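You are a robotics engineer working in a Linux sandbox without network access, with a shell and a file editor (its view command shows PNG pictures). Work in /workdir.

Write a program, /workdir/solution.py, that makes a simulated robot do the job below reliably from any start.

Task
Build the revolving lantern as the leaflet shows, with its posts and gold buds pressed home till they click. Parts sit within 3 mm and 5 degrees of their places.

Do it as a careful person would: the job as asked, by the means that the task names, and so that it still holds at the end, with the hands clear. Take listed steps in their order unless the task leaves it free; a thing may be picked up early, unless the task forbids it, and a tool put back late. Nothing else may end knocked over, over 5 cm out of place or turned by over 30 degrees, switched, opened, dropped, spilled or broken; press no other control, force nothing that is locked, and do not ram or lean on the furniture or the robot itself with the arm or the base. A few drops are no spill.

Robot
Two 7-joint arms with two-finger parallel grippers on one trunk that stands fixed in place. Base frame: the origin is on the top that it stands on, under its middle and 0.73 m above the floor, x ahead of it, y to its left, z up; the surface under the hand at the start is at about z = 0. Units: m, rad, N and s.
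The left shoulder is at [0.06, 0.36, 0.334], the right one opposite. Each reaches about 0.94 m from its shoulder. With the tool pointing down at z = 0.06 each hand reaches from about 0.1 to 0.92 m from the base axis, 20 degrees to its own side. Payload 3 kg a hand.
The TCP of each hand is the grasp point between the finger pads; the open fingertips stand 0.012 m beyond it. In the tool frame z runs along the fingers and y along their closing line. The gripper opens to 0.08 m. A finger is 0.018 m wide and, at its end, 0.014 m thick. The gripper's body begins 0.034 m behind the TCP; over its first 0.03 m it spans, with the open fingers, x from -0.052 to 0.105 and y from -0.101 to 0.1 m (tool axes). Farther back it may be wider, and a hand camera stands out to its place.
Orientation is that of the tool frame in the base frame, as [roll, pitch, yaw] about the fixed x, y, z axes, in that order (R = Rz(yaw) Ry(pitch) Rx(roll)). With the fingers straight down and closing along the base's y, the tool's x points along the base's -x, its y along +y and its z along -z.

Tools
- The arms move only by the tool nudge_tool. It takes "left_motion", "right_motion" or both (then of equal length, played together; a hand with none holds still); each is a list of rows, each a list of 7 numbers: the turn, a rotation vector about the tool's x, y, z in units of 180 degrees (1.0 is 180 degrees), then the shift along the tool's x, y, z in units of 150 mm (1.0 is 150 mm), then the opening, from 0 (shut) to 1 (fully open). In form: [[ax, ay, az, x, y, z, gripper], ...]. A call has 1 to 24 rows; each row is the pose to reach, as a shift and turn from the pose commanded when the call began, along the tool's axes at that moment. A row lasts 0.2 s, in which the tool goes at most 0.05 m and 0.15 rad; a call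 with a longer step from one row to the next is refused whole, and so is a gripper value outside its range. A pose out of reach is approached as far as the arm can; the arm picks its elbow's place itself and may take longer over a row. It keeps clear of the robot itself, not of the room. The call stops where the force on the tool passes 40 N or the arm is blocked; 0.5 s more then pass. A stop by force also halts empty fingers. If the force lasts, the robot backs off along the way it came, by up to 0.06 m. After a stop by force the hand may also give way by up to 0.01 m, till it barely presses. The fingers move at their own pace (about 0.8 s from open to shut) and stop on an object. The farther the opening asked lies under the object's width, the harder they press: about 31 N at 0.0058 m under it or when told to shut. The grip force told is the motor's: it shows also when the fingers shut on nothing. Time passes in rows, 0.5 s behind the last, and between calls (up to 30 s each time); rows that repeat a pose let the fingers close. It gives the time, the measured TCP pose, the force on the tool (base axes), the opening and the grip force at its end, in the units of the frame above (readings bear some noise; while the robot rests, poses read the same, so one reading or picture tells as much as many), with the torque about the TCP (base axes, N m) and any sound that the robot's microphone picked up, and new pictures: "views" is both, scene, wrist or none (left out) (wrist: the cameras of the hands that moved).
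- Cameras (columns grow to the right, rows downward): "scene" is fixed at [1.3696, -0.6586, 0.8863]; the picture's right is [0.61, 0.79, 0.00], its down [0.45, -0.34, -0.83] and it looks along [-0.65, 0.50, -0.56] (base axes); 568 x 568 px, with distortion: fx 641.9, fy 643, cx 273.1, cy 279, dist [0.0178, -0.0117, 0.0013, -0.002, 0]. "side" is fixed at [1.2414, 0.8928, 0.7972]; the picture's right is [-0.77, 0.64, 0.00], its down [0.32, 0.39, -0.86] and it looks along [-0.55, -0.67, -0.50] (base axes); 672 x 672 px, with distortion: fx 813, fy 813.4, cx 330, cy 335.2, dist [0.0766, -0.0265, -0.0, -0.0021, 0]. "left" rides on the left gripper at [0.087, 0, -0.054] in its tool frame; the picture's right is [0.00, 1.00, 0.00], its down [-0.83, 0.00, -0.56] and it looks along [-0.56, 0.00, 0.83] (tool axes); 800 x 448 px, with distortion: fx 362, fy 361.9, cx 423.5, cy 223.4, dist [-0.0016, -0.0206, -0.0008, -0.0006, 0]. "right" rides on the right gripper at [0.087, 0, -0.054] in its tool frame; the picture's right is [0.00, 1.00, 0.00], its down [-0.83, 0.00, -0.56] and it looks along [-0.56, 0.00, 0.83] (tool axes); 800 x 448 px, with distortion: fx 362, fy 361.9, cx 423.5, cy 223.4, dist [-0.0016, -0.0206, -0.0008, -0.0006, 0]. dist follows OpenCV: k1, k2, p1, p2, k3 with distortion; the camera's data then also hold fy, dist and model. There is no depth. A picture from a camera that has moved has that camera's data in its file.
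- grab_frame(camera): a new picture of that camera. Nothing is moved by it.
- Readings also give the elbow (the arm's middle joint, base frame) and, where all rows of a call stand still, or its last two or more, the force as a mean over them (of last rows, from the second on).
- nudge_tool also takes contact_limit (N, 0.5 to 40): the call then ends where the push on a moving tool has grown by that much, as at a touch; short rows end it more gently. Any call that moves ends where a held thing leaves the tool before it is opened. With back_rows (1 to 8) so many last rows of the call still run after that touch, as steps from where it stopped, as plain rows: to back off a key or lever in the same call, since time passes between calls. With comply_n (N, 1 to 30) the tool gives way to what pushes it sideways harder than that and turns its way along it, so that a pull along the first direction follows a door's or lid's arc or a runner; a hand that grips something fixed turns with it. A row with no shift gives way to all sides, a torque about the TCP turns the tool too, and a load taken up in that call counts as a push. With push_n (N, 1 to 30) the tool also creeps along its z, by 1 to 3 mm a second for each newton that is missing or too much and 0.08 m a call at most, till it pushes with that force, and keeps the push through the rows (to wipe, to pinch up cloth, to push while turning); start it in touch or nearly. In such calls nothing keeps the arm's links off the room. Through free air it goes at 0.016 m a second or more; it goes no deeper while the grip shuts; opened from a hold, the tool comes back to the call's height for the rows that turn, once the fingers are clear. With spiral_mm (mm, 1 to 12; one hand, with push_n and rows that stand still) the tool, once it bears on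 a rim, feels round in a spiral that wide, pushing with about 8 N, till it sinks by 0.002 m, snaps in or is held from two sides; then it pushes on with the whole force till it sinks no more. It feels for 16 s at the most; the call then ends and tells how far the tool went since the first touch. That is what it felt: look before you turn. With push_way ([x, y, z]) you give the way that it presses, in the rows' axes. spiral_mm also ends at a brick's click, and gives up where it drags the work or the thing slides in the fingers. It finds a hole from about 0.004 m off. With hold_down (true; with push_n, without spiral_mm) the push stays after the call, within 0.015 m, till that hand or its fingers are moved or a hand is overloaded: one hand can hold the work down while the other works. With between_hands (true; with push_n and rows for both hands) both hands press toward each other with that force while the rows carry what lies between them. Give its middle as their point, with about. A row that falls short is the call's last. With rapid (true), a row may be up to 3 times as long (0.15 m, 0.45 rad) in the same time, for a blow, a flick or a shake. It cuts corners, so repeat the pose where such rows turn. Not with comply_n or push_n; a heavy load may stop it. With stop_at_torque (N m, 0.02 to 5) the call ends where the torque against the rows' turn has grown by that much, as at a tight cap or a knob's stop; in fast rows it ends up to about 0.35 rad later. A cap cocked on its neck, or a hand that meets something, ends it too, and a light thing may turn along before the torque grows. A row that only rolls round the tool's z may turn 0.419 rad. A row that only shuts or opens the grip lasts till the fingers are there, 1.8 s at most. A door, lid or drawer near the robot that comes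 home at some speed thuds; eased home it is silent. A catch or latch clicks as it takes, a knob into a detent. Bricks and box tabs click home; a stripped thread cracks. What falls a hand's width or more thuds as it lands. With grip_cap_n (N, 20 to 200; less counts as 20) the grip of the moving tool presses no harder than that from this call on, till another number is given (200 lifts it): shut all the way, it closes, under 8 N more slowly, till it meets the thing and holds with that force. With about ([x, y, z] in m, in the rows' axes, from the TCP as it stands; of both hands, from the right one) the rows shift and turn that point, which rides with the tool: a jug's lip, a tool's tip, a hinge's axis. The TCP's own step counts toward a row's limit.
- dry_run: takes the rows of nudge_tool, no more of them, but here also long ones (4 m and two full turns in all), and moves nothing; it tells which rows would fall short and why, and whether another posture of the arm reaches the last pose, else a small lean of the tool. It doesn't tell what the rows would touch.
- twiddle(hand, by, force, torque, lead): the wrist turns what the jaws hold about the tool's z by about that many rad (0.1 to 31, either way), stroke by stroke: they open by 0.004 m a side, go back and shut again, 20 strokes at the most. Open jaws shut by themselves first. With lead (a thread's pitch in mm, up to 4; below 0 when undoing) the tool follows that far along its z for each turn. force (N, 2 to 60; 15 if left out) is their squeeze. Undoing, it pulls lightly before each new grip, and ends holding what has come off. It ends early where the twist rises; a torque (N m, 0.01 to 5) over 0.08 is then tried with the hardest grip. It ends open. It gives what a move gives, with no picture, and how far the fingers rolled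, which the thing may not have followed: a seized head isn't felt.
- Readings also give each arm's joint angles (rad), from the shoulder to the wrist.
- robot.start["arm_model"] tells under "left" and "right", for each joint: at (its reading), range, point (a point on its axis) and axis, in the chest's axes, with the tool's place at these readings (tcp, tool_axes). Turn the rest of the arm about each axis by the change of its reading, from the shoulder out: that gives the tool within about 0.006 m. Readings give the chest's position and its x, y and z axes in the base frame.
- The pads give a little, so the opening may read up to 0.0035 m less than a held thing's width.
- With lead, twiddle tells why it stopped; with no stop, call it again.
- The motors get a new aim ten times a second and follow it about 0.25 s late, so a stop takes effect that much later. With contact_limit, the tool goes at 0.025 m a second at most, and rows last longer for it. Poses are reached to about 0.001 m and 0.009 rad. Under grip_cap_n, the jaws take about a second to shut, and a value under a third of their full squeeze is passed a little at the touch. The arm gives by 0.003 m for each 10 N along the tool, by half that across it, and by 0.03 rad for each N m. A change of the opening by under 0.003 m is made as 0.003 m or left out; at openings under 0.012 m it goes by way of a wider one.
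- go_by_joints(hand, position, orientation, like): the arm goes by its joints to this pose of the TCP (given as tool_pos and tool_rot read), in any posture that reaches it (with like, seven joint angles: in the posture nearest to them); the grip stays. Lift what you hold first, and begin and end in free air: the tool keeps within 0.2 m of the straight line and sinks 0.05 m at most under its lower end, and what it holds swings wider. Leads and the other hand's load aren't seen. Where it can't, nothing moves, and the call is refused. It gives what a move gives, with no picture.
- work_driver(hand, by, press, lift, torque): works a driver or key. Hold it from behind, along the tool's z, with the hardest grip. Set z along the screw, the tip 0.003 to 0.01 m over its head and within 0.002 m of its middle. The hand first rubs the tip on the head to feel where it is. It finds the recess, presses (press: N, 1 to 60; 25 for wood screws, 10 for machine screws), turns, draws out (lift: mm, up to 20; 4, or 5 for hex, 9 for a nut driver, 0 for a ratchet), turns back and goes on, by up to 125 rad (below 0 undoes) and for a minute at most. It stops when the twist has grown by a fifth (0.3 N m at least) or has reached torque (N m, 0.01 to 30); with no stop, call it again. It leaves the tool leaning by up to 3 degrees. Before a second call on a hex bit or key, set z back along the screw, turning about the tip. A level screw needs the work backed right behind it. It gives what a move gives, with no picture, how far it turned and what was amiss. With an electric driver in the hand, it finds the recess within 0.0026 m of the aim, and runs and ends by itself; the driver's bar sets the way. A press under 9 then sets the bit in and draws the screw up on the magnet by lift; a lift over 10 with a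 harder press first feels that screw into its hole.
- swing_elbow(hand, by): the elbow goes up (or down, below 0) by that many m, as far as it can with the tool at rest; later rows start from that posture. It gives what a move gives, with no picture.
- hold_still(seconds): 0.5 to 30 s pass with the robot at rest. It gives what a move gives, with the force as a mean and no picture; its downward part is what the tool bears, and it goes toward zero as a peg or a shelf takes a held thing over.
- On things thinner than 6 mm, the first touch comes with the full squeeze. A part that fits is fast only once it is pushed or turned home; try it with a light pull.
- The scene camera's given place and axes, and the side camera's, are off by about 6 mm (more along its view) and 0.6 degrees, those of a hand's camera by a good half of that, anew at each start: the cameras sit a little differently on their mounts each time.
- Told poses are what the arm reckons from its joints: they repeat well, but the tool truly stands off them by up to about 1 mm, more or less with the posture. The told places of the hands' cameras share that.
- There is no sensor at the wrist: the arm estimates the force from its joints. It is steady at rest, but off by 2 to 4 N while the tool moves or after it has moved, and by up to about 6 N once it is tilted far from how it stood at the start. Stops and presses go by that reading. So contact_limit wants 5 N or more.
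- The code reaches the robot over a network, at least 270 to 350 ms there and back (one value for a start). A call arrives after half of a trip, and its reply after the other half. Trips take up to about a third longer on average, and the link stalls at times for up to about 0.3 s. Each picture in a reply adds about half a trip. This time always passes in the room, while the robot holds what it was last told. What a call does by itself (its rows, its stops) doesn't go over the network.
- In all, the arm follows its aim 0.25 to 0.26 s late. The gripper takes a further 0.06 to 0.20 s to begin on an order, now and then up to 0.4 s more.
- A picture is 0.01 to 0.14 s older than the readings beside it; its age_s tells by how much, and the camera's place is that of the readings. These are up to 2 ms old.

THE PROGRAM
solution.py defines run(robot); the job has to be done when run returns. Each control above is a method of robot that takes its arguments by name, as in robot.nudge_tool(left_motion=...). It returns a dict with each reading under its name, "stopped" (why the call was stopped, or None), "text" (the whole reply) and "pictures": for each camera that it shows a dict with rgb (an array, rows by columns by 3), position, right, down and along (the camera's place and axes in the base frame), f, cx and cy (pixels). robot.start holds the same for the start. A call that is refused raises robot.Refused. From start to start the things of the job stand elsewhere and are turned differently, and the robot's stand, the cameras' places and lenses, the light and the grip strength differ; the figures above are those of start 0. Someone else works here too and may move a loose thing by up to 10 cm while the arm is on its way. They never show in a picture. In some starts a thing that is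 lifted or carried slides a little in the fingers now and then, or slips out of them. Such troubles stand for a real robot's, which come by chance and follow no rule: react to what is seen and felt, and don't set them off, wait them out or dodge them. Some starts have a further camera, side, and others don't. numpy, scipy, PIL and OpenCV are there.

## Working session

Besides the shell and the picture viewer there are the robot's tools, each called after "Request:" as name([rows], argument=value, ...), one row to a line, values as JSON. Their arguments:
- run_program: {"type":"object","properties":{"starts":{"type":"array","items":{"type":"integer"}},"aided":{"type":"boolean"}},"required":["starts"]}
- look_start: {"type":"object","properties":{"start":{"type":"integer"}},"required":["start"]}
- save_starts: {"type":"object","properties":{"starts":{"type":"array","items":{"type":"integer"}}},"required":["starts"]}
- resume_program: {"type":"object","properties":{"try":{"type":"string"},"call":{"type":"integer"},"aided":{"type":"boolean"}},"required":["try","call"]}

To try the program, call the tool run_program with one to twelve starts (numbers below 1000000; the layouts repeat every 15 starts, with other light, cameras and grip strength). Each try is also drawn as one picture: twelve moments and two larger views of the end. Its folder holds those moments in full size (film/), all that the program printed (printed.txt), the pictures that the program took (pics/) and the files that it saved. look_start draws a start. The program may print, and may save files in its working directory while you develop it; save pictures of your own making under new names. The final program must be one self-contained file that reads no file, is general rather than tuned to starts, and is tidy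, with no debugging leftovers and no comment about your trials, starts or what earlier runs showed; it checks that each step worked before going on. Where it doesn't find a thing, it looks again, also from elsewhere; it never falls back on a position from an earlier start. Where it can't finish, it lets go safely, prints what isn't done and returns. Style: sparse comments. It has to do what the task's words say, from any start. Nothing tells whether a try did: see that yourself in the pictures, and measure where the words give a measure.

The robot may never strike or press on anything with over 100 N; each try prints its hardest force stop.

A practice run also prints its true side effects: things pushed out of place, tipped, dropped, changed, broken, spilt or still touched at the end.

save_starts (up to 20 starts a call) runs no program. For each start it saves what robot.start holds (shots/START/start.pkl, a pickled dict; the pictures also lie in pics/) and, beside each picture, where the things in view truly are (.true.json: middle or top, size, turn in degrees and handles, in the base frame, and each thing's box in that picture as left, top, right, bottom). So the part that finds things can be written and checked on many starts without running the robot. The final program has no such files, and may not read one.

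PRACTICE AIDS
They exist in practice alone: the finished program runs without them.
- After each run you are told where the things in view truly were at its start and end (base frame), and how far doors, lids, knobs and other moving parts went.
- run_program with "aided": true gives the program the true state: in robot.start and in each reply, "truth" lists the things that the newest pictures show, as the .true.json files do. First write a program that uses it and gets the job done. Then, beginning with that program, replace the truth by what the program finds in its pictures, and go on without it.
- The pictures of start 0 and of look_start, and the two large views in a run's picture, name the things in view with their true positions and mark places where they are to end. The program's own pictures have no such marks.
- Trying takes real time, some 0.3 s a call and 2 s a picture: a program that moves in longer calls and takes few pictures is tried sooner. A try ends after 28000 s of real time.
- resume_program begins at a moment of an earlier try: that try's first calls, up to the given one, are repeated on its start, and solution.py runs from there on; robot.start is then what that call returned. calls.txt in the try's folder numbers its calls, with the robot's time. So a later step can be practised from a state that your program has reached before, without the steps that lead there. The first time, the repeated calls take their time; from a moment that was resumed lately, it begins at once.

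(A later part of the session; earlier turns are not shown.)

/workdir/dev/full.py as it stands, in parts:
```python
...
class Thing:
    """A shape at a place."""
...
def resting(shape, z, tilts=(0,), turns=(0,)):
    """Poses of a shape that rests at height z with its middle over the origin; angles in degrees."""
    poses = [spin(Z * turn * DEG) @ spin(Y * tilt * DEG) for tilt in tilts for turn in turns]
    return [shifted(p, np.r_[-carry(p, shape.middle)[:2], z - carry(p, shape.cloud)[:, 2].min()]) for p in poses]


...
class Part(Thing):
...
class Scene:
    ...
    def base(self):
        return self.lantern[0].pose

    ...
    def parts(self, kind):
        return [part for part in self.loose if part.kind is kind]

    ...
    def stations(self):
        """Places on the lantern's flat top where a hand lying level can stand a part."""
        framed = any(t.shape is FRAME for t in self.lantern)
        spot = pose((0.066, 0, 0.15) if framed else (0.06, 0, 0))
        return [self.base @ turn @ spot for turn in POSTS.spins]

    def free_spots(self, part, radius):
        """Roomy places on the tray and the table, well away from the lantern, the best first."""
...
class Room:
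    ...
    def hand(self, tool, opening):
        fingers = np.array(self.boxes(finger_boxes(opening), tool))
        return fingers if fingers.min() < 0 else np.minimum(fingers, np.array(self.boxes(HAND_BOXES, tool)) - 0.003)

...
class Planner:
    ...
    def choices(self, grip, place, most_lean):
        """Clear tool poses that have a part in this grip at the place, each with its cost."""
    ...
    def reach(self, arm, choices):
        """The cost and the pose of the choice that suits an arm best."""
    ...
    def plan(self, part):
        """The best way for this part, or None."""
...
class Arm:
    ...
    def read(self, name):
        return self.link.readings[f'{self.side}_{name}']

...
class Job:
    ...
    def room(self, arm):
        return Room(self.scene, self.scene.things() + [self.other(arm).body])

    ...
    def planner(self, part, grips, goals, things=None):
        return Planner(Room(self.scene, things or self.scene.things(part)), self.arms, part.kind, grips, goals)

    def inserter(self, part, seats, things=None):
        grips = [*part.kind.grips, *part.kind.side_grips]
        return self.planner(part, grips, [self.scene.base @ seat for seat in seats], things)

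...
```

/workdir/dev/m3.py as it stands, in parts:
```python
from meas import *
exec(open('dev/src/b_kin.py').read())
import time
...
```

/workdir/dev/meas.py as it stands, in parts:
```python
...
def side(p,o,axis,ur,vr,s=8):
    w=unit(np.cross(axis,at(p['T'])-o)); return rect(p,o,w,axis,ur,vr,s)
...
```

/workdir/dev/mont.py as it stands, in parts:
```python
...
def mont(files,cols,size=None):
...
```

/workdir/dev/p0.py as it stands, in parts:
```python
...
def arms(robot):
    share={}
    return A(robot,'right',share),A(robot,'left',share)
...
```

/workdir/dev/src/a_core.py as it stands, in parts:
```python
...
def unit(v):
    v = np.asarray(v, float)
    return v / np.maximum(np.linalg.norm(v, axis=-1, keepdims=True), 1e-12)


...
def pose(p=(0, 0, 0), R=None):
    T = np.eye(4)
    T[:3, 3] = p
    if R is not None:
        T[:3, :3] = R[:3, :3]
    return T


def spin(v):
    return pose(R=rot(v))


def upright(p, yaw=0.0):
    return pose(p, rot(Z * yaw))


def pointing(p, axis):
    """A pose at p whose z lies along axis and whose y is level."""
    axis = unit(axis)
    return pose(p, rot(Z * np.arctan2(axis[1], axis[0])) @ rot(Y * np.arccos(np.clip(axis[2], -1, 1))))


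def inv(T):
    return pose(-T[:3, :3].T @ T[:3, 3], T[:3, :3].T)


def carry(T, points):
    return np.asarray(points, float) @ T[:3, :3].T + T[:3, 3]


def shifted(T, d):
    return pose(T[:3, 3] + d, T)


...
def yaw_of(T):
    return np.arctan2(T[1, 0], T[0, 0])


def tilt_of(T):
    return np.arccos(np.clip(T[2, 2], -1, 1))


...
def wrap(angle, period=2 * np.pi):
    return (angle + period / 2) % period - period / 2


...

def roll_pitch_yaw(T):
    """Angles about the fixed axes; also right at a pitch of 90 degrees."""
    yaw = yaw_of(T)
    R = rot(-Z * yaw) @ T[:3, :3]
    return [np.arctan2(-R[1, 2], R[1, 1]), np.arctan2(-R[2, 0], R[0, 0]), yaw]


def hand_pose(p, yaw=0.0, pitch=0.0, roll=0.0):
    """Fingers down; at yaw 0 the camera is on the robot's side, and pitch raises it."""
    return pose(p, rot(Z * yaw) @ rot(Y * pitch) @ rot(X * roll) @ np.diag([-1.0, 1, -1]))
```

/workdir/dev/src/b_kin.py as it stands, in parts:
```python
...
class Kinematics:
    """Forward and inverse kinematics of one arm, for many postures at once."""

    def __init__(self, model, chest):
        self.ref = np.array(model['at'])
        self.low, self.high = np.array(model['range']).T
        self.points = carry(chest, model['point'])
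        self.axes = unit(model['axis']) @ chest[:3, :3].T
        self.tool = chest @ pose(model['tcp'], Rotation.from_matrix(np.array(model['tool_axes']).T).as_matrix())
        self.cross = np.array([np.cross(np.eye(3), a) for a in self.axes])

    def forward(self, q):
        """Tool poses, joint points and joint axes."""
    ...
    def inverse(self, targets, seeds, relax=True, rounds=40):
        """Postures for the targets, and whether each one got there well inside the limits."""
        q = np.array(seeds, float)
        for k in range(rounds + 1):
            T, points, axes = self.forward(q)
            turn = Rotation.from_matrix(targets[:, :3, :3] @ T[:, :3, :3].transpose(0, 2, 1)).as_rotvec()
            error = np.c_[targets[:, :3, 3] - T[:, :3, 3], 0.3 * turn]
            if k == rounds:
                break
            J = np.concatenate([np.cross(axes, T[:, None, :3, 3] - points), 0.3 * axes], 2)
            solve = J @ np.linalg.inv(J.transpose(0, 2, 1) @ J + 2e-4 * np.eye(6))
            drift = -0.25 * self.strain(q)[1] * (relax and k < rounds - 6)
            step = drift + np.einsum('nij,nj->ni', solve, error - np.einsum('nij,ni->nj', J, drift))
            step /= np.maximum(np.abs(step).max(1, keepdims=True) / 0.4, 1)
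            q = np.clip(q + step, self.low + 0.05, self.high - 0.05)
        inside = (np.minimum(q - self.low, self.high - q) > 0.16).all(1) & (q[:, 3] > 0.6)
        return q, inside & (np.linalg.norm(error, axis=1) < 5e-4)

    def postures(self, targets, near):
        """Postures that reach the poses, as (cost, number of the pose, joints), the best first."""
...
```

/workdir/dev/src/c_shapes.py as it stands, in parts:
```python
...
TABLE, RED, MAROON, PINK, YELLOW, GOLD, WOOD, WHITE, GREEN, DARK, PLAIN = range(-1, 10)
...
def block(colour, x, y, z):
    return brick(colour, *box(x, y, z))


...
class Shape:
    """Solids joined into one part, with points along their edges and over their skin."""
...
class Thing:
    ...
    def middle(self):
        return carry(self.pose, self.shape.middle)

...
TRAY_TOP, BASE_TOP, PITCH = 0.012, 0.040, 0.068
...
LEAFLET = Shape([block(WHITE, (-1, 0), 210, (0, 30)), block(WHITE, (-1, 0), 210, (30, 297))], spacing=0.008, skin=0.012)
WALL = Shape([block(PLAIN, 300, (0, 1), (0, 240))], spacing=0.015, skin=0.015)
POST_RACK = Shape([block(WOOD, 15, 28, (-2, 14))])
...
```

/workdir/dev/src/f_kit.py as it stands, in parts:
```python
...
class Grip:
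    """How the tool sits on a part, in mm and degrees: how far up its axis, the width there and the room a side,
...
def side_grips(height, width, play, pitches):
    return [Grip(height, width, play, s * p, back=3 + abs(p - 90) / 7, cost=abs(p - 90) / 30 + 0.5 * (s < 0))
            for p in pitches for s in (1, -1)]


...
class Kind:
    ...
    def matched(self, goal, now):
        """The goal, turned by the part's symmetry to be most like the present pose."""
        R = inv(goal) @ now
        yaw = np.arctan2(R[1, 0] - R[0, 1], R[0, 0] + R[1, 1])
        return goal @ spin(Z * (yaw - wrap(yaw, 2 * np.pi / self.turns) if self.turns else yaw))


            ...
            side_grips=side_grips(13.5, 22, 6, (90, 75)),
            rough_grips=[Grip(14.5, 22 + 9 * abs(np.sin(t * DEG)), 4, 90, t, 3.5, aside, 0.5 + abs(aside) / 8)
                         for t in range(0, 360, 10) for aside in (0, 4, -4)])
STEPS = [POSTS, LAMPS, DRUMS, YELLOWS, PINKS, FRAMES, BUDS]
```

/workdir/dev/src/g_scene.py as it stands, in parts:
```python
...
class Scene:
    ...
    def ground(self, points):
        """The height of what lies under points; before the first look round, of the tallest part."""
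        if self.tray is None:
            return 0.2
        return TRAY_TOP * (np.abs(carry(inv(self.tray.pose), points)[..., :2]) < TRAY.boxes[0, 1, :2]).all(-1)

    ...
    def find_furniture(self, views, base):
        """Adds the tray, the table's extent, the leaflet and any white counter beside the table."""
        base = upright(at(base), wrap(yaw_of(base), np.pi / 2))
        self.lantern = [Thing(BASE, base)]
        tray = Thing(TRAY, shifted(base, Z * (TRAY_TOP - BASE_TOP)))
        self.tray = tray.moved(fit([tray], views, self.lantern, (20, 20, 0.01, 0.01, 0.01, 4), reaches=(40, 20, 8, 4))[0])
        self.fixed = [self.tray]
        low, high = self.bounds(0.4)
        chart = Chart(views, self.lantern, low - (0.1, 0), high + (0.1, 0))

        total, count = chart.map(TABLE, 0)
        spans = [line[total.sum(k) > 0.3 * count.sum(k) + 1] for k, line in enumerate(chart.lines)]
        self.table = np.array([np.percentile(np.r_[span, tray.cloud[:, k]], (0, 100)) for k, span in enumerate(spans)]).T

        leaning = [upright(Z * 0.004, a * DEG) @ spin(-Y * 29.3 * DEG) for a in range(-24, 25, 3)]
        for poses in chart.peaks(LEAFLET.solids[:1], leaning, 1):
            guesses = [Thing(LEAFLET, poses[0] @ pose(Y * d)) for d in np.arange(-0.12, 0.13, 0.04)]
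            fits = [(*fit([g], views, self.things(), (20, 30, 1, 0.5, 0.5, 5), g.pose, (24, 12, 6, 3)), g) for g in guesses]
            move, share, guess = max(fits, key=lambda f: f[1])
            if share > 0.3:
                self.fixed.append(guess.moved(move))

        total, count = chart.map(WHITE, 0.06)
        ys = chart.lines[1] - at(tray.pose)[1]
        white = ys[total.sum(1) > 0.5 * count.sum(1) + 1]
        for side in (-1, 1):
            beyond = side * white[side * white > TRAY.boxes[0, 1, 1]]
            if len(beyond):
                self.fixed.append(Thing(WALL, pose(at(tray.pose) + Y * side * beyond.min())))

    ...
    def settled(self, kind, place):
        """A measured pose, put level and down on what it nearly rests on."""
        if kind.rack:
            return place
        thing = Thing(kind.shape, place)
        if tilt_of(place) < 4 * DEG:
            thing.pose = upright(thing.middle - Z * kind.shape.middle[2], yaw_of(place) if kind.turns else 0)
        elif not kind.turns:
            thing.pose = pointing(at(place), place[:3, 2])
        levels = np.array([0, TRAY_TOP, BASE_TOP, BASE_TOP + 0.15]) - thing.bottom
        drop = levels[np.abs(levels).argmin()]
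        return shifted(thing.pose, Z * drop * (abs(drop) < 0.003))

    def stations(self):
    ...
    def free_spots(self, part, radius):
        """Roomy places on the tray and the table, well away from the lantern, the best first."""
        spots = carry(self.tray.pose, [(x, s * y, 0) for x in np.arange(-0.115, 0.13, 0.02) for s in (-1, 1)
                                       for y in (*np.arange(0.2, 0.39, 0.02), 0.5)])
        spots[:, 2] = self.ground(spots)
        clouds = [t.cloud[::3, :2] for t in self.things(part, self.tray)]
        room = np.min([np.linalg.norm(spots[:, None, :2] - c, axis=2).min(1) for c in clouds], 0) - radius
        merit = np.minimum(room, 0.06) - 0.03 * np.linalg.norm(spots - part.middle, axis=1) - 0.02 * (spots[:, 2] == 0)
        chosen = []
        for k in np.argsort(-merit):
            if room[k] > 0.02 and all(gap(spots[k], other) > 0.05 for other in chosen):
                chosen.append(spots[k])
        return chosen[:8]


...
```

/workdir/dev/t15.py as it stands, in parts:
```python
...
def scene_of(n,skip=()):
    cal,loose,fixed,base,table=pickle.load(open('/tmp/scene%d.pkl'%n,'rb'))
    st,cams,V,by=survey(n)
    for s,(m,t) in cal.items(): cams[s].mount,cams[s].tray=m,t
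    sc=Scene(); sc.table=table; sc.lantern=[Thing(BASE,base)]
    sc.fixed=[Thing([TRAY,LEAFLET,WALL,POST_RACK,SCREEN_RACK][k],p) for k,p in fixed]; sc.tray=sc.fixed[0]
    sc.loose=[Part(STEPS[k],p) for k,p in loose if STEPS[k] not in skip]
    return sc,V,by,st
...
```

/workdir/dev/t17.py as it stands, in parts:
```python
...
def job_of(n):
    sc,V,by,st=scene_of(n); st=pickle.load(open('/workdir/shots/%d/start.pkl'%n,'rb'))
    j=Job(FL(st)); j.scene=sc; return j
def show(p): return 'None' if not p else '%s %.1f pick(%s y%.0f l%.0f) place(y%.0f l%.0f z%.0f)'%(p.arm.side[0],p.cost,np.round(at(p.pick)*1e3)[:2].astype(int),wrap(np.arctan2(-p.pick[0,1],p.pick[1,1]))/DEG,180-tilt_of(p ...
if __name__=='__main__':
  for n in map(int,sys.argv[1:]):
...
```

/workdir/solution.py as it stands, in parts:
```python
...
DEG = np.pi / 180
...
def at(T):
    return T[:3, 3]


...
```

```bash
cd /workdir/dev && cat > t18.py <<'E'
from t17 import *
def why(P,part):
    for g in P.grips:
        a=P.choices(g,part.pose,50); b=[c for goal in P.goals for c in P.choices(g,goal,110)]
        s='grip lean %.0f cost %.1f picks %d places %d'%(180-tilt_of(g.pose)/DEG,g.cost,len(a),len(b))
        for arm in P.arms:
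            for ch in (a,b):
                o=arm.model.postures([t for _,t in ch],arm.joints) if ch else []
                s+=' | %s ik %d clear %s %.1f'%(arm.side[0],len(o),np.round(max([P.room.arm(arm.model,q) for _,_,q in o],default=-1)*1e3),P.reach(arm,ch)[0])
        print(s)
def built(n,upto):
    j=job_of(n); sc=j.scene; done=STEPS[:STEPS.index(upto)]
    sc.lantern+=[Thing(k.shape,sc.base@s) for k in done for s in k.seats]; sc.loose=[p for p in sc.loose if p.kind not in done]
    return j,sc
if __name__=='__main__':
    j,sc=built(14,PINKS)
    for p in sc.parts(PINKS):
        for s in PINKS.seats: print(p.middle*1e3,at(s)); why(j.inserter(p,[s]),p)
    for n in (9,10,11):
        j,sc=built(n,BUDS)
        for p in sc.loose: print(n,p.middle*1e3,p.pose[:3,2],[show(j.inserter(p,[s]).plan(p))[:5] for s in BUDS.seats],show(j.planner(p,BUDS.side_grips,sc.stations()).plan(p)))
    j=job_of(3); sc=j.scene; p=sc.parts(LAMPS)[0]
    why(j.planner(p,LAMPS.side_grips,sc.stations()),p)
    sp=sc.free_spots(p,LAMP.radius); print(sp)
    for t in resting(LAMP,0,[95],(0,90,180)):
        q=Part(LAMPS,shifted(t,sp[0])); print(q.middle,q.pose[:3,2]); why(j.planner(p,LAMPS.side_grips,[q.pose]),q)
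E
python t18.py
```

```text
[ 411.14 -362.53   87.16] [-0.   -0.07 -0.  ]
grip lean 0 cost 0.0 picks 2 places 2 | l ik 2 clear 261.0 inf | l ik 2 clear 283.0 3.2 | r ik 0 clear -1000.0 inf | r ik 2 clear 283.0 2.8
[ 411.14 -362.53   87.16] [0.   0.07 0.  ]
grip lean 0 cost 0.0 picks 2 places 2 | l ik 2 clear 261.0 inf | l ik 2 clear 283.0 2.9 | r ik 0 clear -1000.0 inf | r ik 2 clear 283.0 3.0
[ 410.47 -252.62   87.02] [-0.   -0.07 -0.  ]
grip lean 0 cost 0.0 picks 2 places 2 | l ik 2 clear 261.0 1.9 | l ik 2 clear 283.0 3.2 | r ik 2 clear 261.0 1.6 | r ik 2 clear 283.0 2.8
[ 410.47 -252.62   87.02] [0.   0.07 0.  ]
grip lean 0 cost 0.0 picks 2 places 2 | l ik 2 clear 261.0 1.9 | l ik 2 clear 283.0 2.9 | r ik 2 clear 261.0 1.6 | r ik 2 clear 283.0 3.0
9 [590.06 102.65  23.1 ] [-0.63 -0.77 -0.  ] ['None', 'None', 'None', 'None'] None
9 [651.15 -68.24  11.03] [-0.97  0.24 -0.06] ['None', 'None', 'None', 'None'] None
9 [629.47 466.84  23.1 ] [ 0.01 -1.   -0.01] ['l 6.2', 'l 5.8', 'l 6.7', 'l 5.7'] l 6.4 pick([629 467] y91 l15) place(y90 l75 z205)
9 [620.42 315.96  23.21] [-0.95  0.3   0.01] ['l 7.1', 'l 7.0', 'l 7.2', 'l 6.9'] l 6.9 pick([621 316] y-18 l15) place(y90 l75 z205)
10 [465.44 310.9   23.11] [ 0.48 -0.88 -0.  ] ['l 5.7', 'l 5.3', 'l 6.6', 'l 5.3'] l 6.5 pick([465 311] y-61 l15) place(y-90 l75 z204)
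10 [499.62 193.74  23.71] [-0.93  0.38  0.05] ['None', 'None', 'None', 'None'] None
10 [503.94 262.54  23.54] [0.02 1.   0.03] ['l 5.5', 'l 5.1', 'l 6.0', 'l 5.0'] l 5.6 pick([504 262] y-91 l13) place(y90 l75 z204)
10 [673.75 135.42  10.24] [-0.37  0.87 -0.31] ['None', 'None', 'None', 'None'] None
11 [475.1  263.9   23.57] [-0.01 -1.    0.04] ['l 6.2', 'l 5.8', 'l 9.2', 'l 7.0'] l 6.1 pick([475 264] y-91 l13) place(y-90 l75 z204)
11 [651.17 384.94  11.1 ] [-0.95  0.31 -0.  ] ['None', 'None', 'None', 'None'] None
11 [604.31  16.35  23.32] [-0.76  0.65  0.02] ['None', 'None', 'None', 'None'] None
11 [620.72 304.14  20.68] [0.04 1.   0.04] ['None', 'None', 'None', 'None'] None
grip lean 90 cost 0.0 picks 0 places 3 | l ik 0 clear -1000.0 inf | l ik 1 clear 36.0 5.1 | r ik 0 clear -1000.0 inf | r ik 0 clear -1000.0 inf
grip lean 90 cost 0.5 picks 1 places 0 | l ik 0 clear -1000.0 inf | l ik 0 clear -1000.0 inf | r ik 1 clear 10.0 1.4 | r ik 0 clear -1000.0 inf
grip lean 80 cost 0.3 picks 0 places 18 | l ik 0 clear -1000.0 inf | l ik 13 clear 71.0 3.1 | r ik 0 clear -1000.0 inf | r ik 7 clear 22.0 3.5
grip lean 80 cost 0.8 picks 0 places 0 | l ik 0 clear -1000.0 inf | l ik 0 clear -1000.0 inf | r ik 0 clear -1000.0 inf | r ik 0 clear -1000.0 inf
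grip lean 70 cost 0.7 picks 0 places 41 | l ik 0 clear -1000.0 inf | l ik 36 clear 101.0 2.6 | r ik 0 clear -1000.0 inf | r ik 30 clear 64.0 2.7
grip lean 70 cost 1.2 picks 0 places 0 | l ik 0 clear -1000.0 inf | l ik 0 clear -1000.0 inf | r ik 0 clear -1000.0 inf | r ik 0 clear -1000.0 inf
grip lean 60 cost 1.0 picks 0 places 48 | l ik 0 clear -1000.0 inf | l ik 47 clear 131.0 2.2 | r ik 0 clear -1000.0 inf | r ik 42 clear 119.0 2.4
grip lean 60 cost 1.5 picks 0 places 5 | l ik 0 clear -1000.0 inf | l ik 5 clear 131.0 3.1 | r ik 0 clear -1000.0 inf | r ik 3 clear 53.0 3.1
[array([ 0.5 , -0.44,  0.  ]), array([ 0.42, -0.44,  0.  ]), array([ 0.6 , -0.44,  0.  ]), array([ 0.36, -0.44,  0.  ]), array([0.6 , 0.56, 0.  ]), array([0.6 , 0.44, 0.01]), array([0.54, 0.56, 0.  ]), array([0.42, 0.56, 0.  ])]
[ 0.5  -0.44  0.02] [ 1.    0.   -0.09]
grip lean 90 cost 0.0 picks 0 places 0 | l ik 0 clear -1000.0 inf | l ik 0 clear -1000.0 inf | r ik 0 clear -1000.0 inf | r ik 0 clear -1000.0 inf
grip lean 90 cost 0.5 picks 0 places 0 | l ik 0 clear -1000.0 inf | l ik 0 clear -1000.0 inf | r ik 0 clear -1000.0 inf | r ik 0 clear -1000.0 inf
grip lean 80 cost 0.3 picks 0 places 0 | l ik 0 clear -1000.0 inf | l ik 0 clear -1000.0 inf | r ik 0 clear -1000.0 inf | r ik 0 clear -1000.0 inf
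grip lean 80 cost 0.8 picks 0 places 0 | l ik 0 clear -1000.0 inf | l ik 0 clear -1000.0 inf | r ik 0 clear -1000.0 inf | r ik 0 clear -1000.0 inf
grip lean 70 cost 0.7 picks 0 places 0 | l ik 0 clear -1000.0 inf | l ik 0 clear -1000.0 inf | r ik 0 clear -1000.0 inf | r ik 0 clear -1000.0 inf
grip lean 70 cost 1.2 picks 0 places 0 | l ik 0 clear -1000.0 inf | l ik 0 clear -1000.0 inf | r ik 0 clear -1000.0 inf | r ik 0 clear -1000.0 inf
grip lean 60 cost 1.0 picks 0 places 0 | l ik 0 clear -1000.0 inf | l ik 0 clear -1000.0 inf | r ik 0 clear -1000.0 inf | r ik 0 clear -1000.0 inf
grip lean 60 cost 1.5 picks 0 places 0 | l ik 0 clear -1000.0 inf | l ik 0 clear -1000.0 inf | r ik 0 clear -1000.0 inf | r ik 0 clear -1000.0 inf
[ 0.5  -0.44  0.02] [ 0.    1.   -0.09]
grip lean 90 cost 0.0 picks 1 places 1 | l ik 0 clear -1000.0 inf | l ik 0 clear -1000.0 inf | r ik 1 clear 2.0 inf | r ik 1 clear 2.0 inf
grip lean 90 cost 0.5 picks 0 places 0 | l ik 0 clear -1000.0 inf | l ik 0 clear -1000.0 inf | r ik 0 clear -1000.0 inf | r ik 0 clear -1000.0 inf
grip lean 80 cost 0.3 picks 1 places 1 | l ik 0 clear -1000.0 inf | l ik 0 clear -1000.0 inf | r ik 1 clear -19.0 inf | r ik 1 clear -19.0 inf
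grip lean 80 cost 0.8 picks 1 places 1 | l ik 0 clear -1000.0 inf | l ik 0 clear -1000.0 inf | r ik 1 clear -10.0 inf | r ik 1 clear -10.0 inf
grip lean 70 cost 0.7 picks 0 places 0 | l ik 0 clear -1000.0 inf | l ik 0 clear -1000.0 inf | r ik 0 clear -1000.0 inf | r ik 0 clear -1000.0 inf
grip lean 70 cost 1.2 picks 0 places 0 | l ik 0 clear -1000.0 inf | l ik 0 clear -1000.0 inf | r ik 0 clear -1000.0 inf | r ik 0 clear -1000.0 inf
grip lean 60 cost 1.0 picks 0 places 0 | l ik 0 clear -1000.0 inf | l ik 0 clear -1000.0 inf | r ik 0 clear -1000.0 inf | r ik 0 clear -1000.0 inf
grip lean 60 cost 1.5 picks 0 places 0 | l ik 0 clear -1000.0 inf | l ik 0 clear -1000.0 inf | r ik 0 clear -1000.0 inf | r ik 0 clear -1000.0 inf
[ 0.5  -0.44  0.02] [-1.    0.   -0.09]
grip lean 90 cost 0.0 picks 0 places 0 | l ik 0 clear -1000.0 inf | l ik 0 clear -1000.0 inf | r ik 0 clear -1000.0 inf | r ik 0 clear -1000.0 inf
grip lean 90 cost 0.5 picks 0 places 0 | l ik 0 clear -1000.0 inf | l ik 0 clear -1000.0 inf | r ik 0 clear -1000.0 inf | r ik 0 clear -1000.0 inf
grip lean 80 cost 0.3 picks 0 places 0 | l ik 0 clear -1000.0 inf | l ik 0 clear -1000.0 inf | r ik 0 clear -1000.0 inf | r ik 0 clear -1000.0 inf
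grip lean 80 cost 0.8 picks 0 places 0 | l ik 0 clear -1000.0 inf | l ik 0 clear -1000.0 inf | r ik 0 clear -1000.0 inf | r ik 0 clear -1000.0 inf
grip lean 70 cost 0.7 picks 0 places 0 | l ik 0 clear -1000.0 inf | l ik 0 clear -1000.0 inf | r ik 0 clear -1000.0 inf | r ik 0 clear -1000.0 inf
grip lean 70 cost 1.2 picks 0 places 0 | l ik 0 clear -1000.0 inf | l ik 0 clear -1000.0 inf | r ik 0 clear -1000.0 inf | r ik 0 clear -1000.0 inf
grip lean 60 cost 1.0 picks 0 places 0 | l ik 0 clear -1000.0 inf | l ik 0 clear -1000.0 inf | r ik 0 clear -1000.0 inf | r ik 0 clear -1000.0 inf
grip lean 60 cost 1.5 picks 0 places 0 | l ik 0 clear -1000.0 inf | l ik 0 clear -1000.0 inf | r ik 0 clear -1000.0 inf | r ik 0 clear -1000.0 inf
```

```bash
cd /workdir/dev && cat > t19.py <<'E'
from t18 import *
ims=[]
for n in (3,4):
    sc,V,by,st=scene_of(n)
    r=[v for v in V if v.side=='right']
    ims+=[r[0].rgb[:,:,::-1],r[-1].rgb[:,:,::-1],cv2.resize(st['pictures']['right']['rgb'][:,:,::-1],(800,448))]
cv2.imwrite('a.png',mont(ims,3,(640,358)))
j=job_of(14); arm=j.arms[1]
for yaw in (0,np.pi):
  for z in (0.149,0.03,0.25):
    T=hand_pose([0.411,-0.362,z],yaw)
    q,good=arm.model.inverse(np.array([T]*3),[[0,.2,0,2.1,r,1,-yaw*.8] for r in (0,1.4,-1.4)]); print(z,q,good)
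E
python t19.py
```

```text
0.149 [[-0.02 -0.21  0.01  2.88  0.01  0.47 -0.01]
 [-0.02 -0.21  0.01  2.88  0.01  0.47 -0.01]
 [-0.01 -0.21  0.01  2.88  0.    0.47 -0.01]] [False False False]
0.03 [[ 0.12  0.27 -0.06  2.82  0.29  0.05 -0.22]
 [ 0.5   0.31 -0.31  2.77  0.84  0.12 -0.63]
 [-0.45  0.3   0.26  2.78 -0.78  0.11  0.57]] [ True  True  True]
0.25 [[-0.02 -0.5   0.02  2.8   0.01  0.84 -0.01]
 [-0.03 -0.5   0.02  2.8   0.01  0.84 -0.02]
 [-0.02 -0.5   0.01  2.8   0.01  0.84 -0.01]] [ True  True  True]
0.149 [[ 0.14 -0.21 -0.16  2.88 -0.08  0.47 -3.09]
 [ 0.14 -0.21 -0.16  2.88 -0.08  0.47 -3.09]
 [ 0.14 -0.21 -0.16  2.88 -0.08  0.47 -3.09]] [False False False]
0.03 [[-0.47  0.3   0.28  2.77 -0.8   0.11 -2.55]
 [-0.44  0.3   0.25  2.78 -0.76  0.1  -2.58]
 [-0.57  0.31  0.35  2.76 -0.9   0.14 -2.48]] [ True  True  True]
0.25 [[ 0.14 -0.5  -0.16  2.8  -0.1   0.85 -3.07]
 [ 0.14 -0.5  -0.16  2.8  -0.1   0.85 -3.07]
 [ 0.14 -0.5  -0.16  2.8  -0.1   0.85 -3.07]] [ True  True  True]
```

View /workdir/dev/a.png

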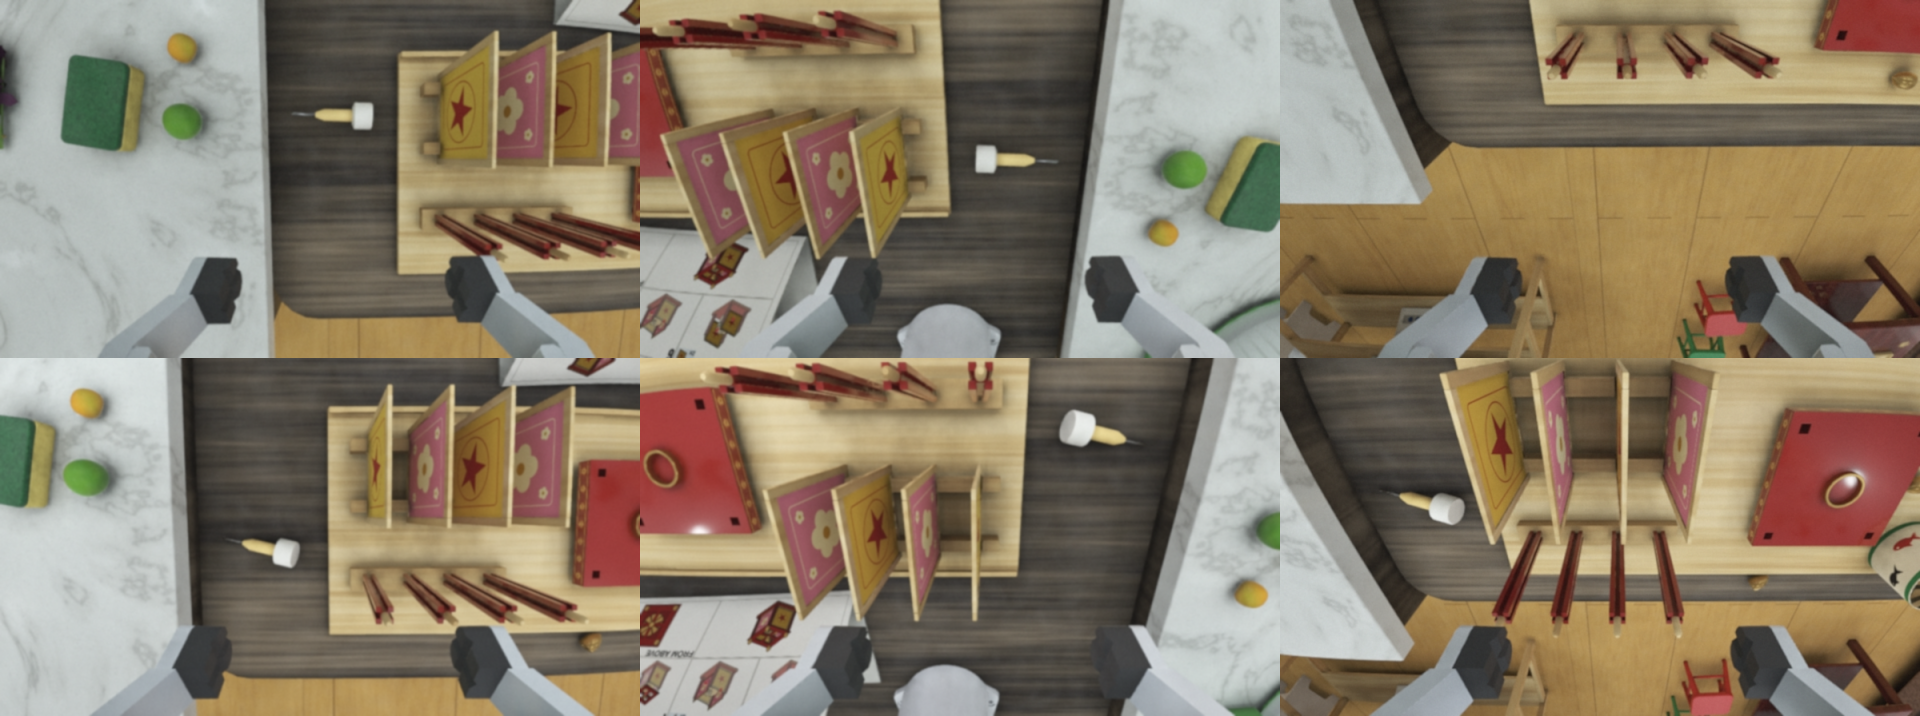

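```bash
cd /workdir/dev && python - <<'E'
def sub(p,*pairs):
    s=open(p).read()
    for a,b in zip(pairs[::2],pairs[1::2]):
        assert a in s,(p,a)
        s=s.replace(a,b)
    open(p,'w').write(s)
open('ed.py','w').write('''def sub(p,*pairs):
    p='/workdir/dev/'+p
    s=open(p).read()
    for a,b in zip(pairs[::2],pairs[1::2]):
        assert a in s,(p,a)
        s=s.replace(a,b)
    open(p,'w').write(s)
''')
sub('src/b_kin.py',"inside = (np.minimum(q - self.low, self.high - q) > 0.16).all(1) & (q[:, 3] > 0.6)","inside = ((q > self.low + self.LOW_MARGIN) & (q < self.high - self.HIGH_MARGIN)).all(1)",
'''for many postures at once."""
''','''for many postures at once."""
    LOW_MARGIN = np.array([0.16, 0.16, 0.16, 0.5, 0.16, 0.16, 0.16])
    HIGH_MARGIN = np.array([0.16, 0.16, 0.16, 0.06, 0.16, 0.16, 0.16])
''')
sub('src/c_shapes.py',"WALL = Shape([block(PLAIN, 300, (0, 1), (0, 240))], spacing=0.015, skin=0.015)",
"COUNTER = Shape([block(PLAIN, 300, (0, 50), (0, 85)), block(PLAIN, 300, (50, 150), (0, 170))], spacing=0.015, skin=0.015)")
sub('src/g_scene.py',"Thing(WALL, pose(at(tray.pose) + Y * side * beyond.min()))","Thing(COUNTER, upright(at(tray.pose), np.pi * (side < 0)) @ pose(Y * beyond.min()))",
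"return chosen[:8]","return chosen[:16]",
'''        thing = Thing(kind.shape, place)
        if tilt_of(place) < 4 * DEG:
            thing.pose = upright(thing.middle - Z * kind.shape.middle[2], yaw_of(place) if kind.turns else 0)
        elif not kind.turns:
            thing.pose = pointing(at(place), place[:3, 2])
        levels = np.array([0, TRAY_TOP, BASE_TOP, BASE_TOP + 0.15]) - thing.bottom
        drop = levels[np.abs(levels).argmin()]
        return shifted(thing.pose, Z * drop * (abs(drop) < 0.003))
''','''        middle, axis = carry(place, kind.shape.middle), place[:3, 2]
        tilt = min(map(tilt_of, kind.stances), key=lambda t: abs(t - tilt_of(place)))
        if abs(tilt - tilt_of(place)) < 5 * DEG:
            axis = unit(axis * (1, 1, 0)) * np.sin(tilt) + Z * np.cos(tilt)
        thing = Thing(kind.shape, kind.matched(pointing(middle, axis), place, exactly=True) if kind.turns
                      else pointing(middle, axis))
        thing.pose = shifted(thing.pose, middle - thing.middle)
        cloud = thing.cloud
        drops = [(cloud[:, 2] - level).min() for level in (self.ground(cloud), BASE_TOP, BASE_TOP + 0.15)]
        drop = min(drops, key=abs)
        return shifted(thing.pose, -Z * drop * (abs(drop) < 0.0045))
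''')
sub('src/g_scene.py','''        thing = Thing(kind.shape, kind.matched(pointing(middle, axis), place, exactly=True) if kind.turns
                      else pointing(middle, axis))
''','''        thing = Thing(kind.shape, pointing(middle, axis))
        if kind.turns:
            thing.pose = thing.pose @ spin(Z * twist_between(thing.pose, place))
''')
sub('src/a_core.py','''def roll_pitch_yaw''','''def twist_between(A, B):
    """The turn about its own z that brings A nearest to B."""
    R = inv(A) @ B
    return np.arctan2(R[1, 0] - R[0, 1], R[0, 0] + R[1, 1])


def roll_pitch_yaw''')
sub('src/f_kit.py','''        R = inv(goal) @ now
        yaw = np.arctan2(R[1, 0] - R[0, 1], R[0, 0] + R[1, 1])
''','''        yaw = twist_between(goal, now)
''',
'''    return [Grip(height, width, play, s * p, back=3 + abs(p - 90) / 7, cost=abs(p - 90) / 30 + 0.5 * (s < 0))
            for p in pitches for s in (1, -1)]''','''    return [Grip(height, width, play, s * p, back=back, cost=abs(p - 90) / 20 + 0.5 * (s < 0) + 0.2 * (back - 3))
            for p in pitches for s in (1, -1) for back in (3.5, 6)]''',
"90, t, 3.5, aside, 0.5 + abs(aside) / 8)\n                         for t in range(0, 360, 10) for aside in (0, 4, -4)])",
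"90, t, back, aside, 0.5 + abs(aside) / 8)\n                         for t in range(0, 360, 10) for aside, back in ((0, 3.5), (4, 6), (-4, 6))])")
sub('t14.py','WALL','COUNTER'); sub('t15.py','WALL','COUNTER')
E
(python t14.py 0 1 2 3 4 5 6 7 > /tmp/o1.txt &  sleep 2; python t14.py 8 9 10 11 12 13 14 > /tmp/o2.txt; wait); cat /tmp/o1.txt /tmp/o2.txt
(python t17.py 0 1 2 3 4 5 6 7 > /tmp/o1.txt 2>&1 &  sleep 2; python t17.py 8 9 10 11 12 13 14 > /tmp/o2.txt 2>&1; wait); cat /tmp/o1.txt /tmp/o2.txt | grep -v -E "ins (post|yellow|pink|drum|top)" | uniq
```

```text
0[276.  73.   5.] [ 476. -606.   12.] | 0.7 | 0.5 | 1.6 1.6 1.2 1.1 | 0.7 1.1 | 1.4 0.8 | 0.8 | 0.6 0.6 0.5 0.6 t 18.6
1[277. -45.   4.] [ 475. -606.   12.] | 0.1 | 0.6 | 2.1 1.6 1.2 1.4 | 1.1 1.4 | 1.3 1.5 | 0.5 | 0.4 0.2 0.5 0.2 t 17.4
2[270.  66.   4.] [ 475. -607.   12.] | 0.7 | 0.6 | 2.0 1.0 1.5 1.2 | 0.3 1.4 | 1.4 1.2 | 0.4 | 0.7 0.8 0.4 0.5 t 19.3
3[285.   8.   4.] [ 475. -605.   11.] | 0.6 | 0.7 | 1.3 2.0 1.6 1.8 | 1.1 0.5 | 0.8 0.4 | 3.0 | 0.7 0.3 0.6 0.8 t 18.7
4[272.  22.   4.] [ 475. -607.   11.] | 0.8 | 1.1 | 1.4 1.3 1.2 1.2 | 0.8 1.0 | 1.2 1.0 | 4.0 | 1.1 0.2 1.2 0.9 t 18.1
5[274. -22.   5.] [ 475. -605.   12.] | 0.3 | 0.5 | 1.3 1.7 1.5 1.6 | 0.9 1.2 | 1.0 0.8 | 0.7 | 0.5 0.5 0.3 2.0 t 19.4
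6[271. -94.   4.] [ 475. -606.   12.] | 0.2 | 0.5 | 2.3 1.8 2.2 1.4 | 1.3 1.6 | 1.1 1.3 | 0.6 | 0.4 0.1 0.6 0.5 t 20.2
7[262.  45.   4.] [ 475. -606.   12.] | 0.2 | 0.5 | 1.8 1.7 1.2 1.5 | 0.7 1.4 | 0.9 1.2 | 0.7 | 0.4 0.9 0.7 0.7 t 20.4
[-0.01  0.11 -0.41  0.    0.87] [0.3  0.38 0.33 0.08 0.04]
post [-0.09  0.34  1.34  0.16  0.08  1.25] [0.24 0.56 0.4  0.13 0.13 1.29]
pink screen [ 0.43 -0.32  0.77 -2.34 -0.11  0.  ] [0.3  0.38 0.37 0.17 0.12 0.11]
8[277. 109.   5.] [ 475. -607.   12.] | 0.7 | 1.9 | 1.7 1.7 1.6 1.6 | 1.0 1.3 | 1.0 1.8 | 1.1 | 0.8 1.0 1.0 1.6 t 18.9
9[286. -72.   4.] [ 475. -606.   12.] | 0.5 | 0.5 | 1.1 1.0 0.8 1.3 | 0.7 1.6 | 1.1 1.2 | 0.9 | 0.4 0.3 0.6 0.4 t 17.9
10[257.  -8.   5.] [ 475. -606.   11.] | 0.9 | 0.5 | 1.2 1.3 1.4 1.1 | 0.8 1.0 | 0.8 0.7 | 0.6 | 1.1 0.5 0.6 0.9 t 18.2
11[279. -14.   5.] [ 475. -606.   11.] | 0.1 | 0.8 | 1.8 1.2 1.0 1.5 | 1.1 0.9 | 1.3 1.2 | 0.6 | 0.2 1.1 1.0 0.7 t 18.4
12[270. -15.   3.] [ 475. -605.   12.] | 0.1 | 0.5 | 2.2 1.1 1.0 1.5 | 1.2 0.9 | 1.0 0.7 | 1.5 | 0.5 0.7 0.6 0.8 t 18.8
13[264. -28.   4.] [ 475. -606.   12.] | 0.8 | 1.0 | 1.9 1.5 1.2 1.5 | 1.0 0.8 | 0.6 1.0 | 1.5 | 1.4 1.5 0.8 2.2 t 19.9
14[288.  23.   4.] [ 475. -607.   11.] | 0.1 | 0.6 | 1.9 1.0 1.7 1.3 | 1.1 1.7 | 1.7 1.3 | 0.4 | 0.5 0.6 0.7 0.6 t 20.6
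[-0.11 -0.09 -0.57  0.01  0.87] [0.35 0.42 0.33 0.08 0.02]
post [-0.13  0.25  1.22  0.17  0.09  0.8 ] [0.4  0.44 0.36 0.16 0.11 1.39]
pink screen [ 0.36 -0.42  0.76 -2.37 -0.01 -0.02] [0.41 0.31 0.42 0.18 0.16 0.15]
== layout 0
  shift bud l 2.9 pick([472  82] y-81 l0) place(y-80 l0 z27) [406. 215.  23.]
  shift bud l 2.8 pick([424 111] y-164 l0) place(y-180 l0 z27) [346. 155.  23.]
  shift bud l 4.2 pick([652 223] y-0 l0) place(y15 l0 z27) [611. 165.  23.]
  ins lamp r 5.0 pick([ 438 -207] y75 l12) place(y90 l12 z137)
  ins bud l 5.7 pick([419 215] y-180 l0) place(y105 l90 z204)
  ins bud l 5.7 pick([359 155] y-180 l0) place(y60 l90 z204)
  shift bud l 7.3 pick([508 153] y165 l0) place(y90 l90 z203) [476.  21. 190.]
  ins bud r 5.2 pick([476  21] y90 l0) place(y90 l0 z206)
  ins bud l 6.6 pick([602 174] y-45 l0) place(y-105 l90 z204)
  t 25.9
== layout 1
  shift bud l 3.3 pick([593 108] y-4 l0) place(y10 l0 z27) [601. 380.  23.]
  ins lamp r 2.8 pick([613 -76] y0 l0) place(y90 l0 z137)
  ins bud l 6.0 pick([573 302] y117 l0) place(y105 l90 z204)
  ins bud l 6.1 pick([530 453] y50 l0) place(y75 l90 z204)
  ins bud l 7.9 pick([601 394] y-90 l0) place(y-90 l90 z204)
  shift bud l 6.0 pick([338 272] y3 l0) place(y-15 l0 z29) [371. 286.  23.]
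  ins bud l 6.1 pick([362 276] y45 l0) place(y-105 l90 z204)
  t 22.7
== layout 2
  shift bud l 4.0 pick([349 -35] y-168 l0) place(y-35 l0 z27) [611. 225.  23.]
  shift bud l 4.0 pick([ 631 -113] y-92 l0) place(y10 l0 z27) [585. 315.  23.]
  ins lamp l 3.7 pick([ 374 -166] y-90 l0) place(y-90 l0 z137)
  ins bud l 6.0 pick([599 315] y-180 l0) place(y105 l90 z204)
  ins bud l 6.4 pick([601 216] y45 l0) place(y60 l90 z204)
  shift bud l 7.3 pick([459  79] y-85 l15) place(y90 l75 z205) [475.  21. 190.]
  ins bud r 5.1 pick([475  21] y90 l0) place(y90 l0 z206)
Trying again: no bud is within reach.
FAIL the bud could not be placed
  t 224.9
== layout 3
  shift bud l 3.4 pick([596 106] y-1 l0) place(y10 l0 z27) [600. 451.  23.]
  shift bud l 2.9 pick([549 223] y-144 l0) place(y55 l0 z15) [530. 545.  11.]
  shift lamp r 3.5 pick([ 402 -467] y-93 l5) place(y45 l5 z19) [ 461. -484.   20.]
  shift lamp r 7.6 pick([ 498 -446] y-135 l15) place(y-30 l80 z92) [475. 116.  39.]
  ins lamp l 3.3 pick([475 116] y-45 l0) place(y-90 l0 z136)
  ins bud l 5.9 pick([593 266] y41 l0) place(y105 l90 z204)
  ins bud l 5.5 pick([539 555] y-135 l0) place(y75 l90 z204)
  ins bud l 6.8 pick([604 339] y-19 l0) place(y-90 l90 z204)
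  ins bud l 6.6 pick([600 437] y90 l0) place(y-105 l90 z204)
  t 19.0
== layout 4
  shift bud l 6.8 pick([476  64] y-112 l0) place(y5 l0 z29) [591. 323.  23.]
  shift bud r 5.8 pick([652 -84] y-177 l8) place(y-85 l8 z17) [ 410. -535.   13.]
Trying again: no lamp is within reach.
FAIL the lamp could not be placed
  t 45.9
== layout 5
  shift bud l 3.1 pick([356  97] y-173 l0) place(y-80 l0 z27) [581. 371.  23.]
  shift bud l 5.0 pick([659 196] y171 l15) place(y-45 l0 z17) [550. 545.  11.]
  ins lamp r 2.5 pick([ 551 -108] y75 l0) place(y90 l0 z137)
  ins bud l 5.8 pick([581 357] y90 l0) place(y105 l90 z204)
  ins bud l 5.8 pick([560 555] y-135 l0) place(y75 l90 z204)
  ins bud l 9.0 pick([589 466] y22 l0) place(y-90 l90 z204)
  ins bud l 8.0 pick([670 321] y122 l7) place(y-105 l90 z204)
  t 16.1
== layout 6
  shift bud l 5.2 pick([520 237] y148 l15) place(y20 l0 z29) [601. 421.  23.]
  shift bud l 6.6 pick([336 198] y-177 l9) place(y45 l9 z28) [570. 475.  23.]
  ins lamp l 2.6 pick([568 247] y-105 l0) place(y-90 l0 z137)
  ins bud l 5.6 pick([514 304] y-111 l0) place(y105 l90 z204)
  ins bud l 5.6 pick([579 484] y-135 l6) place(y75 l90 z204)
  ins bud l 7.1 pick([601 407] y90 l0) place(y-90 l90 z204)
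  ins bud l 6.5 pick([592 292] y130 l0) place(y-120 l90 z204)
  t 17.0
== layout 7
  shift bud l 3.6 pick([599  50] y29 l0) place(y-5 l0 z27) [611. 266.  23.]
  ins lamp r 2.9 pick([614 -76] y-15 l0) place(y90 l0 z137)
  ins bud l 5.8 pick([465 179] y154 l0) place(y105 l90 z204)
  ins bud l 5.7 pick([601 148] y-1 l0) place(y60 l90 z204)
  shift bud l 7.6 pick([601 256] y45 l0) place(y90 l90 z203) [475.  21. 190.]
  ins bud r 5.2 pick([475  21] y90 l0) place(y90 l0 z206)
  ins bud l 5.9 pick([689 215] y28 l0) place(y-105 l90 z204)
  t 16.9
== layout 8
  shift bud l 3.7 pick([497 118] y150 l0) place(y-45 l0 z27) [611. 324.  23.]
  shift bud l 2.5 pick([444 128] y176 l0) place(y-45 l0 z27) [451. 144.  23.]
  shift bud l 4.3 pick([345 140] y-176 l0) place(y165 l0 z29) [350. 164.  23.]
  ins lamp r 2.4 pick([ 616 -206] y0 l0) place(y90 l0 z137)
  ins bud l 5.6 pick([441 153] y-45 l0) place(y105 l90 z204)
  ins bud l 6.3 pick([359 173] y-135 l0) place(y60 l90 z204)
  shift bud l 7.5 pick([602 333] y-45 l0) place(y90 l90 z203) [475.  20. 190.]
  ins bud r 5.2 pick([475  20] y90 l0) place(y90 l0 z206)
Trying again: no bud is within reach.
FAIL the bud could not be placed
  t 76.0
== layout 9
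  shift bud l 3.3 pick([590 103] y-179 l0) place(y-5 l0 z27) [570. 374.  23.]
  ins lamp r 2.7 pick([ 603 -182] y45 l0) place(y90 l0 z137)
  ins bud l 5.8 pick([579 384] y-135 l0) place(y105 l90 z205)
  ins bud l 5.9 pick([629 468] y91 l0) place(y75 l90 z205)
  ins bud l 7.3 pick([622 316] y-18 l0) place(y-90 l90 z205)
Trying again: no bud is within reach.
FAIL the bud could not be placed
  t 133.2
== layout 10
  shift bud l 4.3 pick([504 193] y168 l0) place(y10 l0 z29) [585. 255.  23.]
  ins lamp r 2.6 pick([ 587 -109] y75 l0) place(y90 l0 z136)
  ins bud l 5.6 pick([504 261] y-91 l0) place(y105 l90 z204)
  ins bud l 5.4 pick([465 312] y119 l0) place(y75 l90 z204)
  ins bud l 6.8 pick([599 255] y-180 l0) place(y-90 l90 z204)
  ins bud l 13.8 pick([674 136] y113 l18) place(y90 l90 z204)
  t 15.3
== layout 11
  shift bud l 4.3 pick([656 385] y2 l0) place(y-160 l0 z29) [586. 415.  23.]
  shift bud l 3.4 pick([605  16] y10 l0) place(y50 l0 z27) [576. 255.  23.]
  ins lamp l 4.6 pick([356  -6] y-150 l12) place(y-90 l12 z136)
  ins bud l 5.7 pick([562 255] y0 l0) place(y105 l90 z204)
  ins bud l 5.6 pick([599 415] y-180 l0) place(y75 l90 z204)
  ins bud l 8.5 pick([621 304] y-92 l15) place(y-90 l75 z205)
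  ins bud l 7.1 pick([475 265] y-91 l0) place(y75 l90 z204)
  t 19.3
== layout 12
  shift bud l 5.2 pick([607  -1] y-48 l0) place(y-130 l0 z29) [521. 311.  23.]
  shift bud l 3.5 pick([681 157] y-169 l0) place(y20 l0 z15) [601. 541.  11.]
  ins lamp r 2.9 pick([599 -75] y90 l0) place(y90 l0 z137)
  ins bud l 5.7 pick([521 297] y90 l0) place(y105 l90 z204)
  ins bud l 5.5 pick([601 554] y-90 l0) place(y75 l90 z204)
  ins bud l 7.7 pick([605 281] y-49 l15) place(y-90 l75 z206)
  ins bud l 7.0 pick([611 415] y-117 l0) place(y-105 l90 z204)
  t 24.2
== layout 13
  shift bud l 3.9 pick([294 303] y178 l0) place(y15 l0 z27) [349. 384.  23.]
  shift bud l 4.9 pick([610 -50] y17 l15) place(y65 l0 z29) [429. 445.  23.]
  ins lamp r 2.6 pick([ 599 -119] y75 l0) place(y90 l0 z137)
  ins bud l 5.7 pick([447 354] y54 l0) place(y105 l90 z204)
  ins bud l 5.5 pick([439 436] y135 l0) place(y75 l90 z204)
  ins bud l 8.2 pick([360 395] y-135 l15) place(y-90 l75 z206)
  ins bud l 10.7 pick([621 209] y113 l10) place(y90 l75 z206)
  t 18.7
== layout 14
  ins lamp r 2.3 pick([ 611 -361] y30 l0) place(y90 l0 z136)
  ins bud l 6.3 pick([590 279] y113 l0) place(y105 l90 z204)
  ins bud l 7.0 pick([659  30] y0 l15) place(y-90 l15 z205)
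  shift bud l 9.3 pick([650 180] y177 l0) place(y90 l90 z203) [475.  21. 189.]
  ins bud r 5.0 pick([475  21] y90 l0) place(y90 l0 z205)
  ins bud l 8.7 pick([625 107] y-140 l15) place(y-105 l75 z205)
  t 14.6
```

```bash
cd /workdir/dev && cat > t19.py <<'E'
from t18 import *
for n in (2,8,9,10,13,14):
    j=job_of(n); sc=j.scene
    for p in sc.parts(BUDS):
        if p.middle[2]>0.02: continue
        print(n,p.middle*1e3,p.pose[:3,2])
        P=j.planner(p,[*BUDS.side_grips,*BUDS.rough_grips],[])
        res=[]
        for k,g in enumerate(P.grips):
            for c,t in P.choices(g,p.pose,50): res.append((c+g.cost,k,np.round(P.room.hand(t,g.opening)*1e3,1),round(wrap(np.arctan2(-t[0,1],t[1,1]))/DEG),round(180-tilt_of(t)/DEG)))
        for r in sorted(res,key=lambda r:r[0])[:4]: print('    ',r)
E
python t19.py
```

```text
8 [656.9    7.86  10.16] [ 0.18 -0.9  -0.39]
9 [651.15 -68.24  11.11] [-0.97  0.24  0.  ]
     (np.float64(1.8996987109786994), 60, array([8.9, 5.1]), 176, 0)
     (np.float64(1.8996987109786994), 115, array([8.9, 5.1]), -4, 0)
     (np.float64(1.994420326544549), 57, array([8. , 5.1]), -174, 0)
     (np.float64(2.0661574605588453), 59, array([5.1, 2.6]), 176, 0)
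10 [673.75 135.42  10.24] [-0.37  0.87 -0.31]
     (np.float64(1.9340507200335169), 51, array([16. ,  2.5]), 155, 23)
     (np.float64(2.197954982366536), 45, array([15.1,  1.6]), 177, 35)
     (np.float64(2.2454647599738085), 54, array([11.1,  1.1]), 146, 23)
     (np.float64(2.3162978053641448), 60, array([9. , 1.5]), 123, 18)
13 [293.97 302.62  11.11] [-0.88 -0.47  0.  ]
     (np.float64(1.2498695545990928), 17, array([10.7,  2.6]), -2, 0)
     (np.float64(1.2498695545990928), 71, array([10.7,  2.6]), 178, 0)
     (np.float64(1.545781775059698), 73, array([14.7,  5.1]), 178, 0)
     (np.float64(1.5457817750597), 18, array([14.7,  5.1]), -2, 0)
14 [659.03  29.55  15.  ] [0. 0. 1.]
14 [651.5  179.8   11.11] [ 1.   -0.06  0.  ]
     (np.float64(1.9249770886338102), 9, array([8.6, 5.1]), 177, 0)
     (np.float64(1.9249770886338222), 64, array([8.6, 5.1]), -3, 0)
     (np.float64(2.194048009163849), 61, array([6.7, 5.1]), 7, 0)
     (np.float64(2.194048009163849), 114, array([6.7, 5.1]), -173, 0)
```

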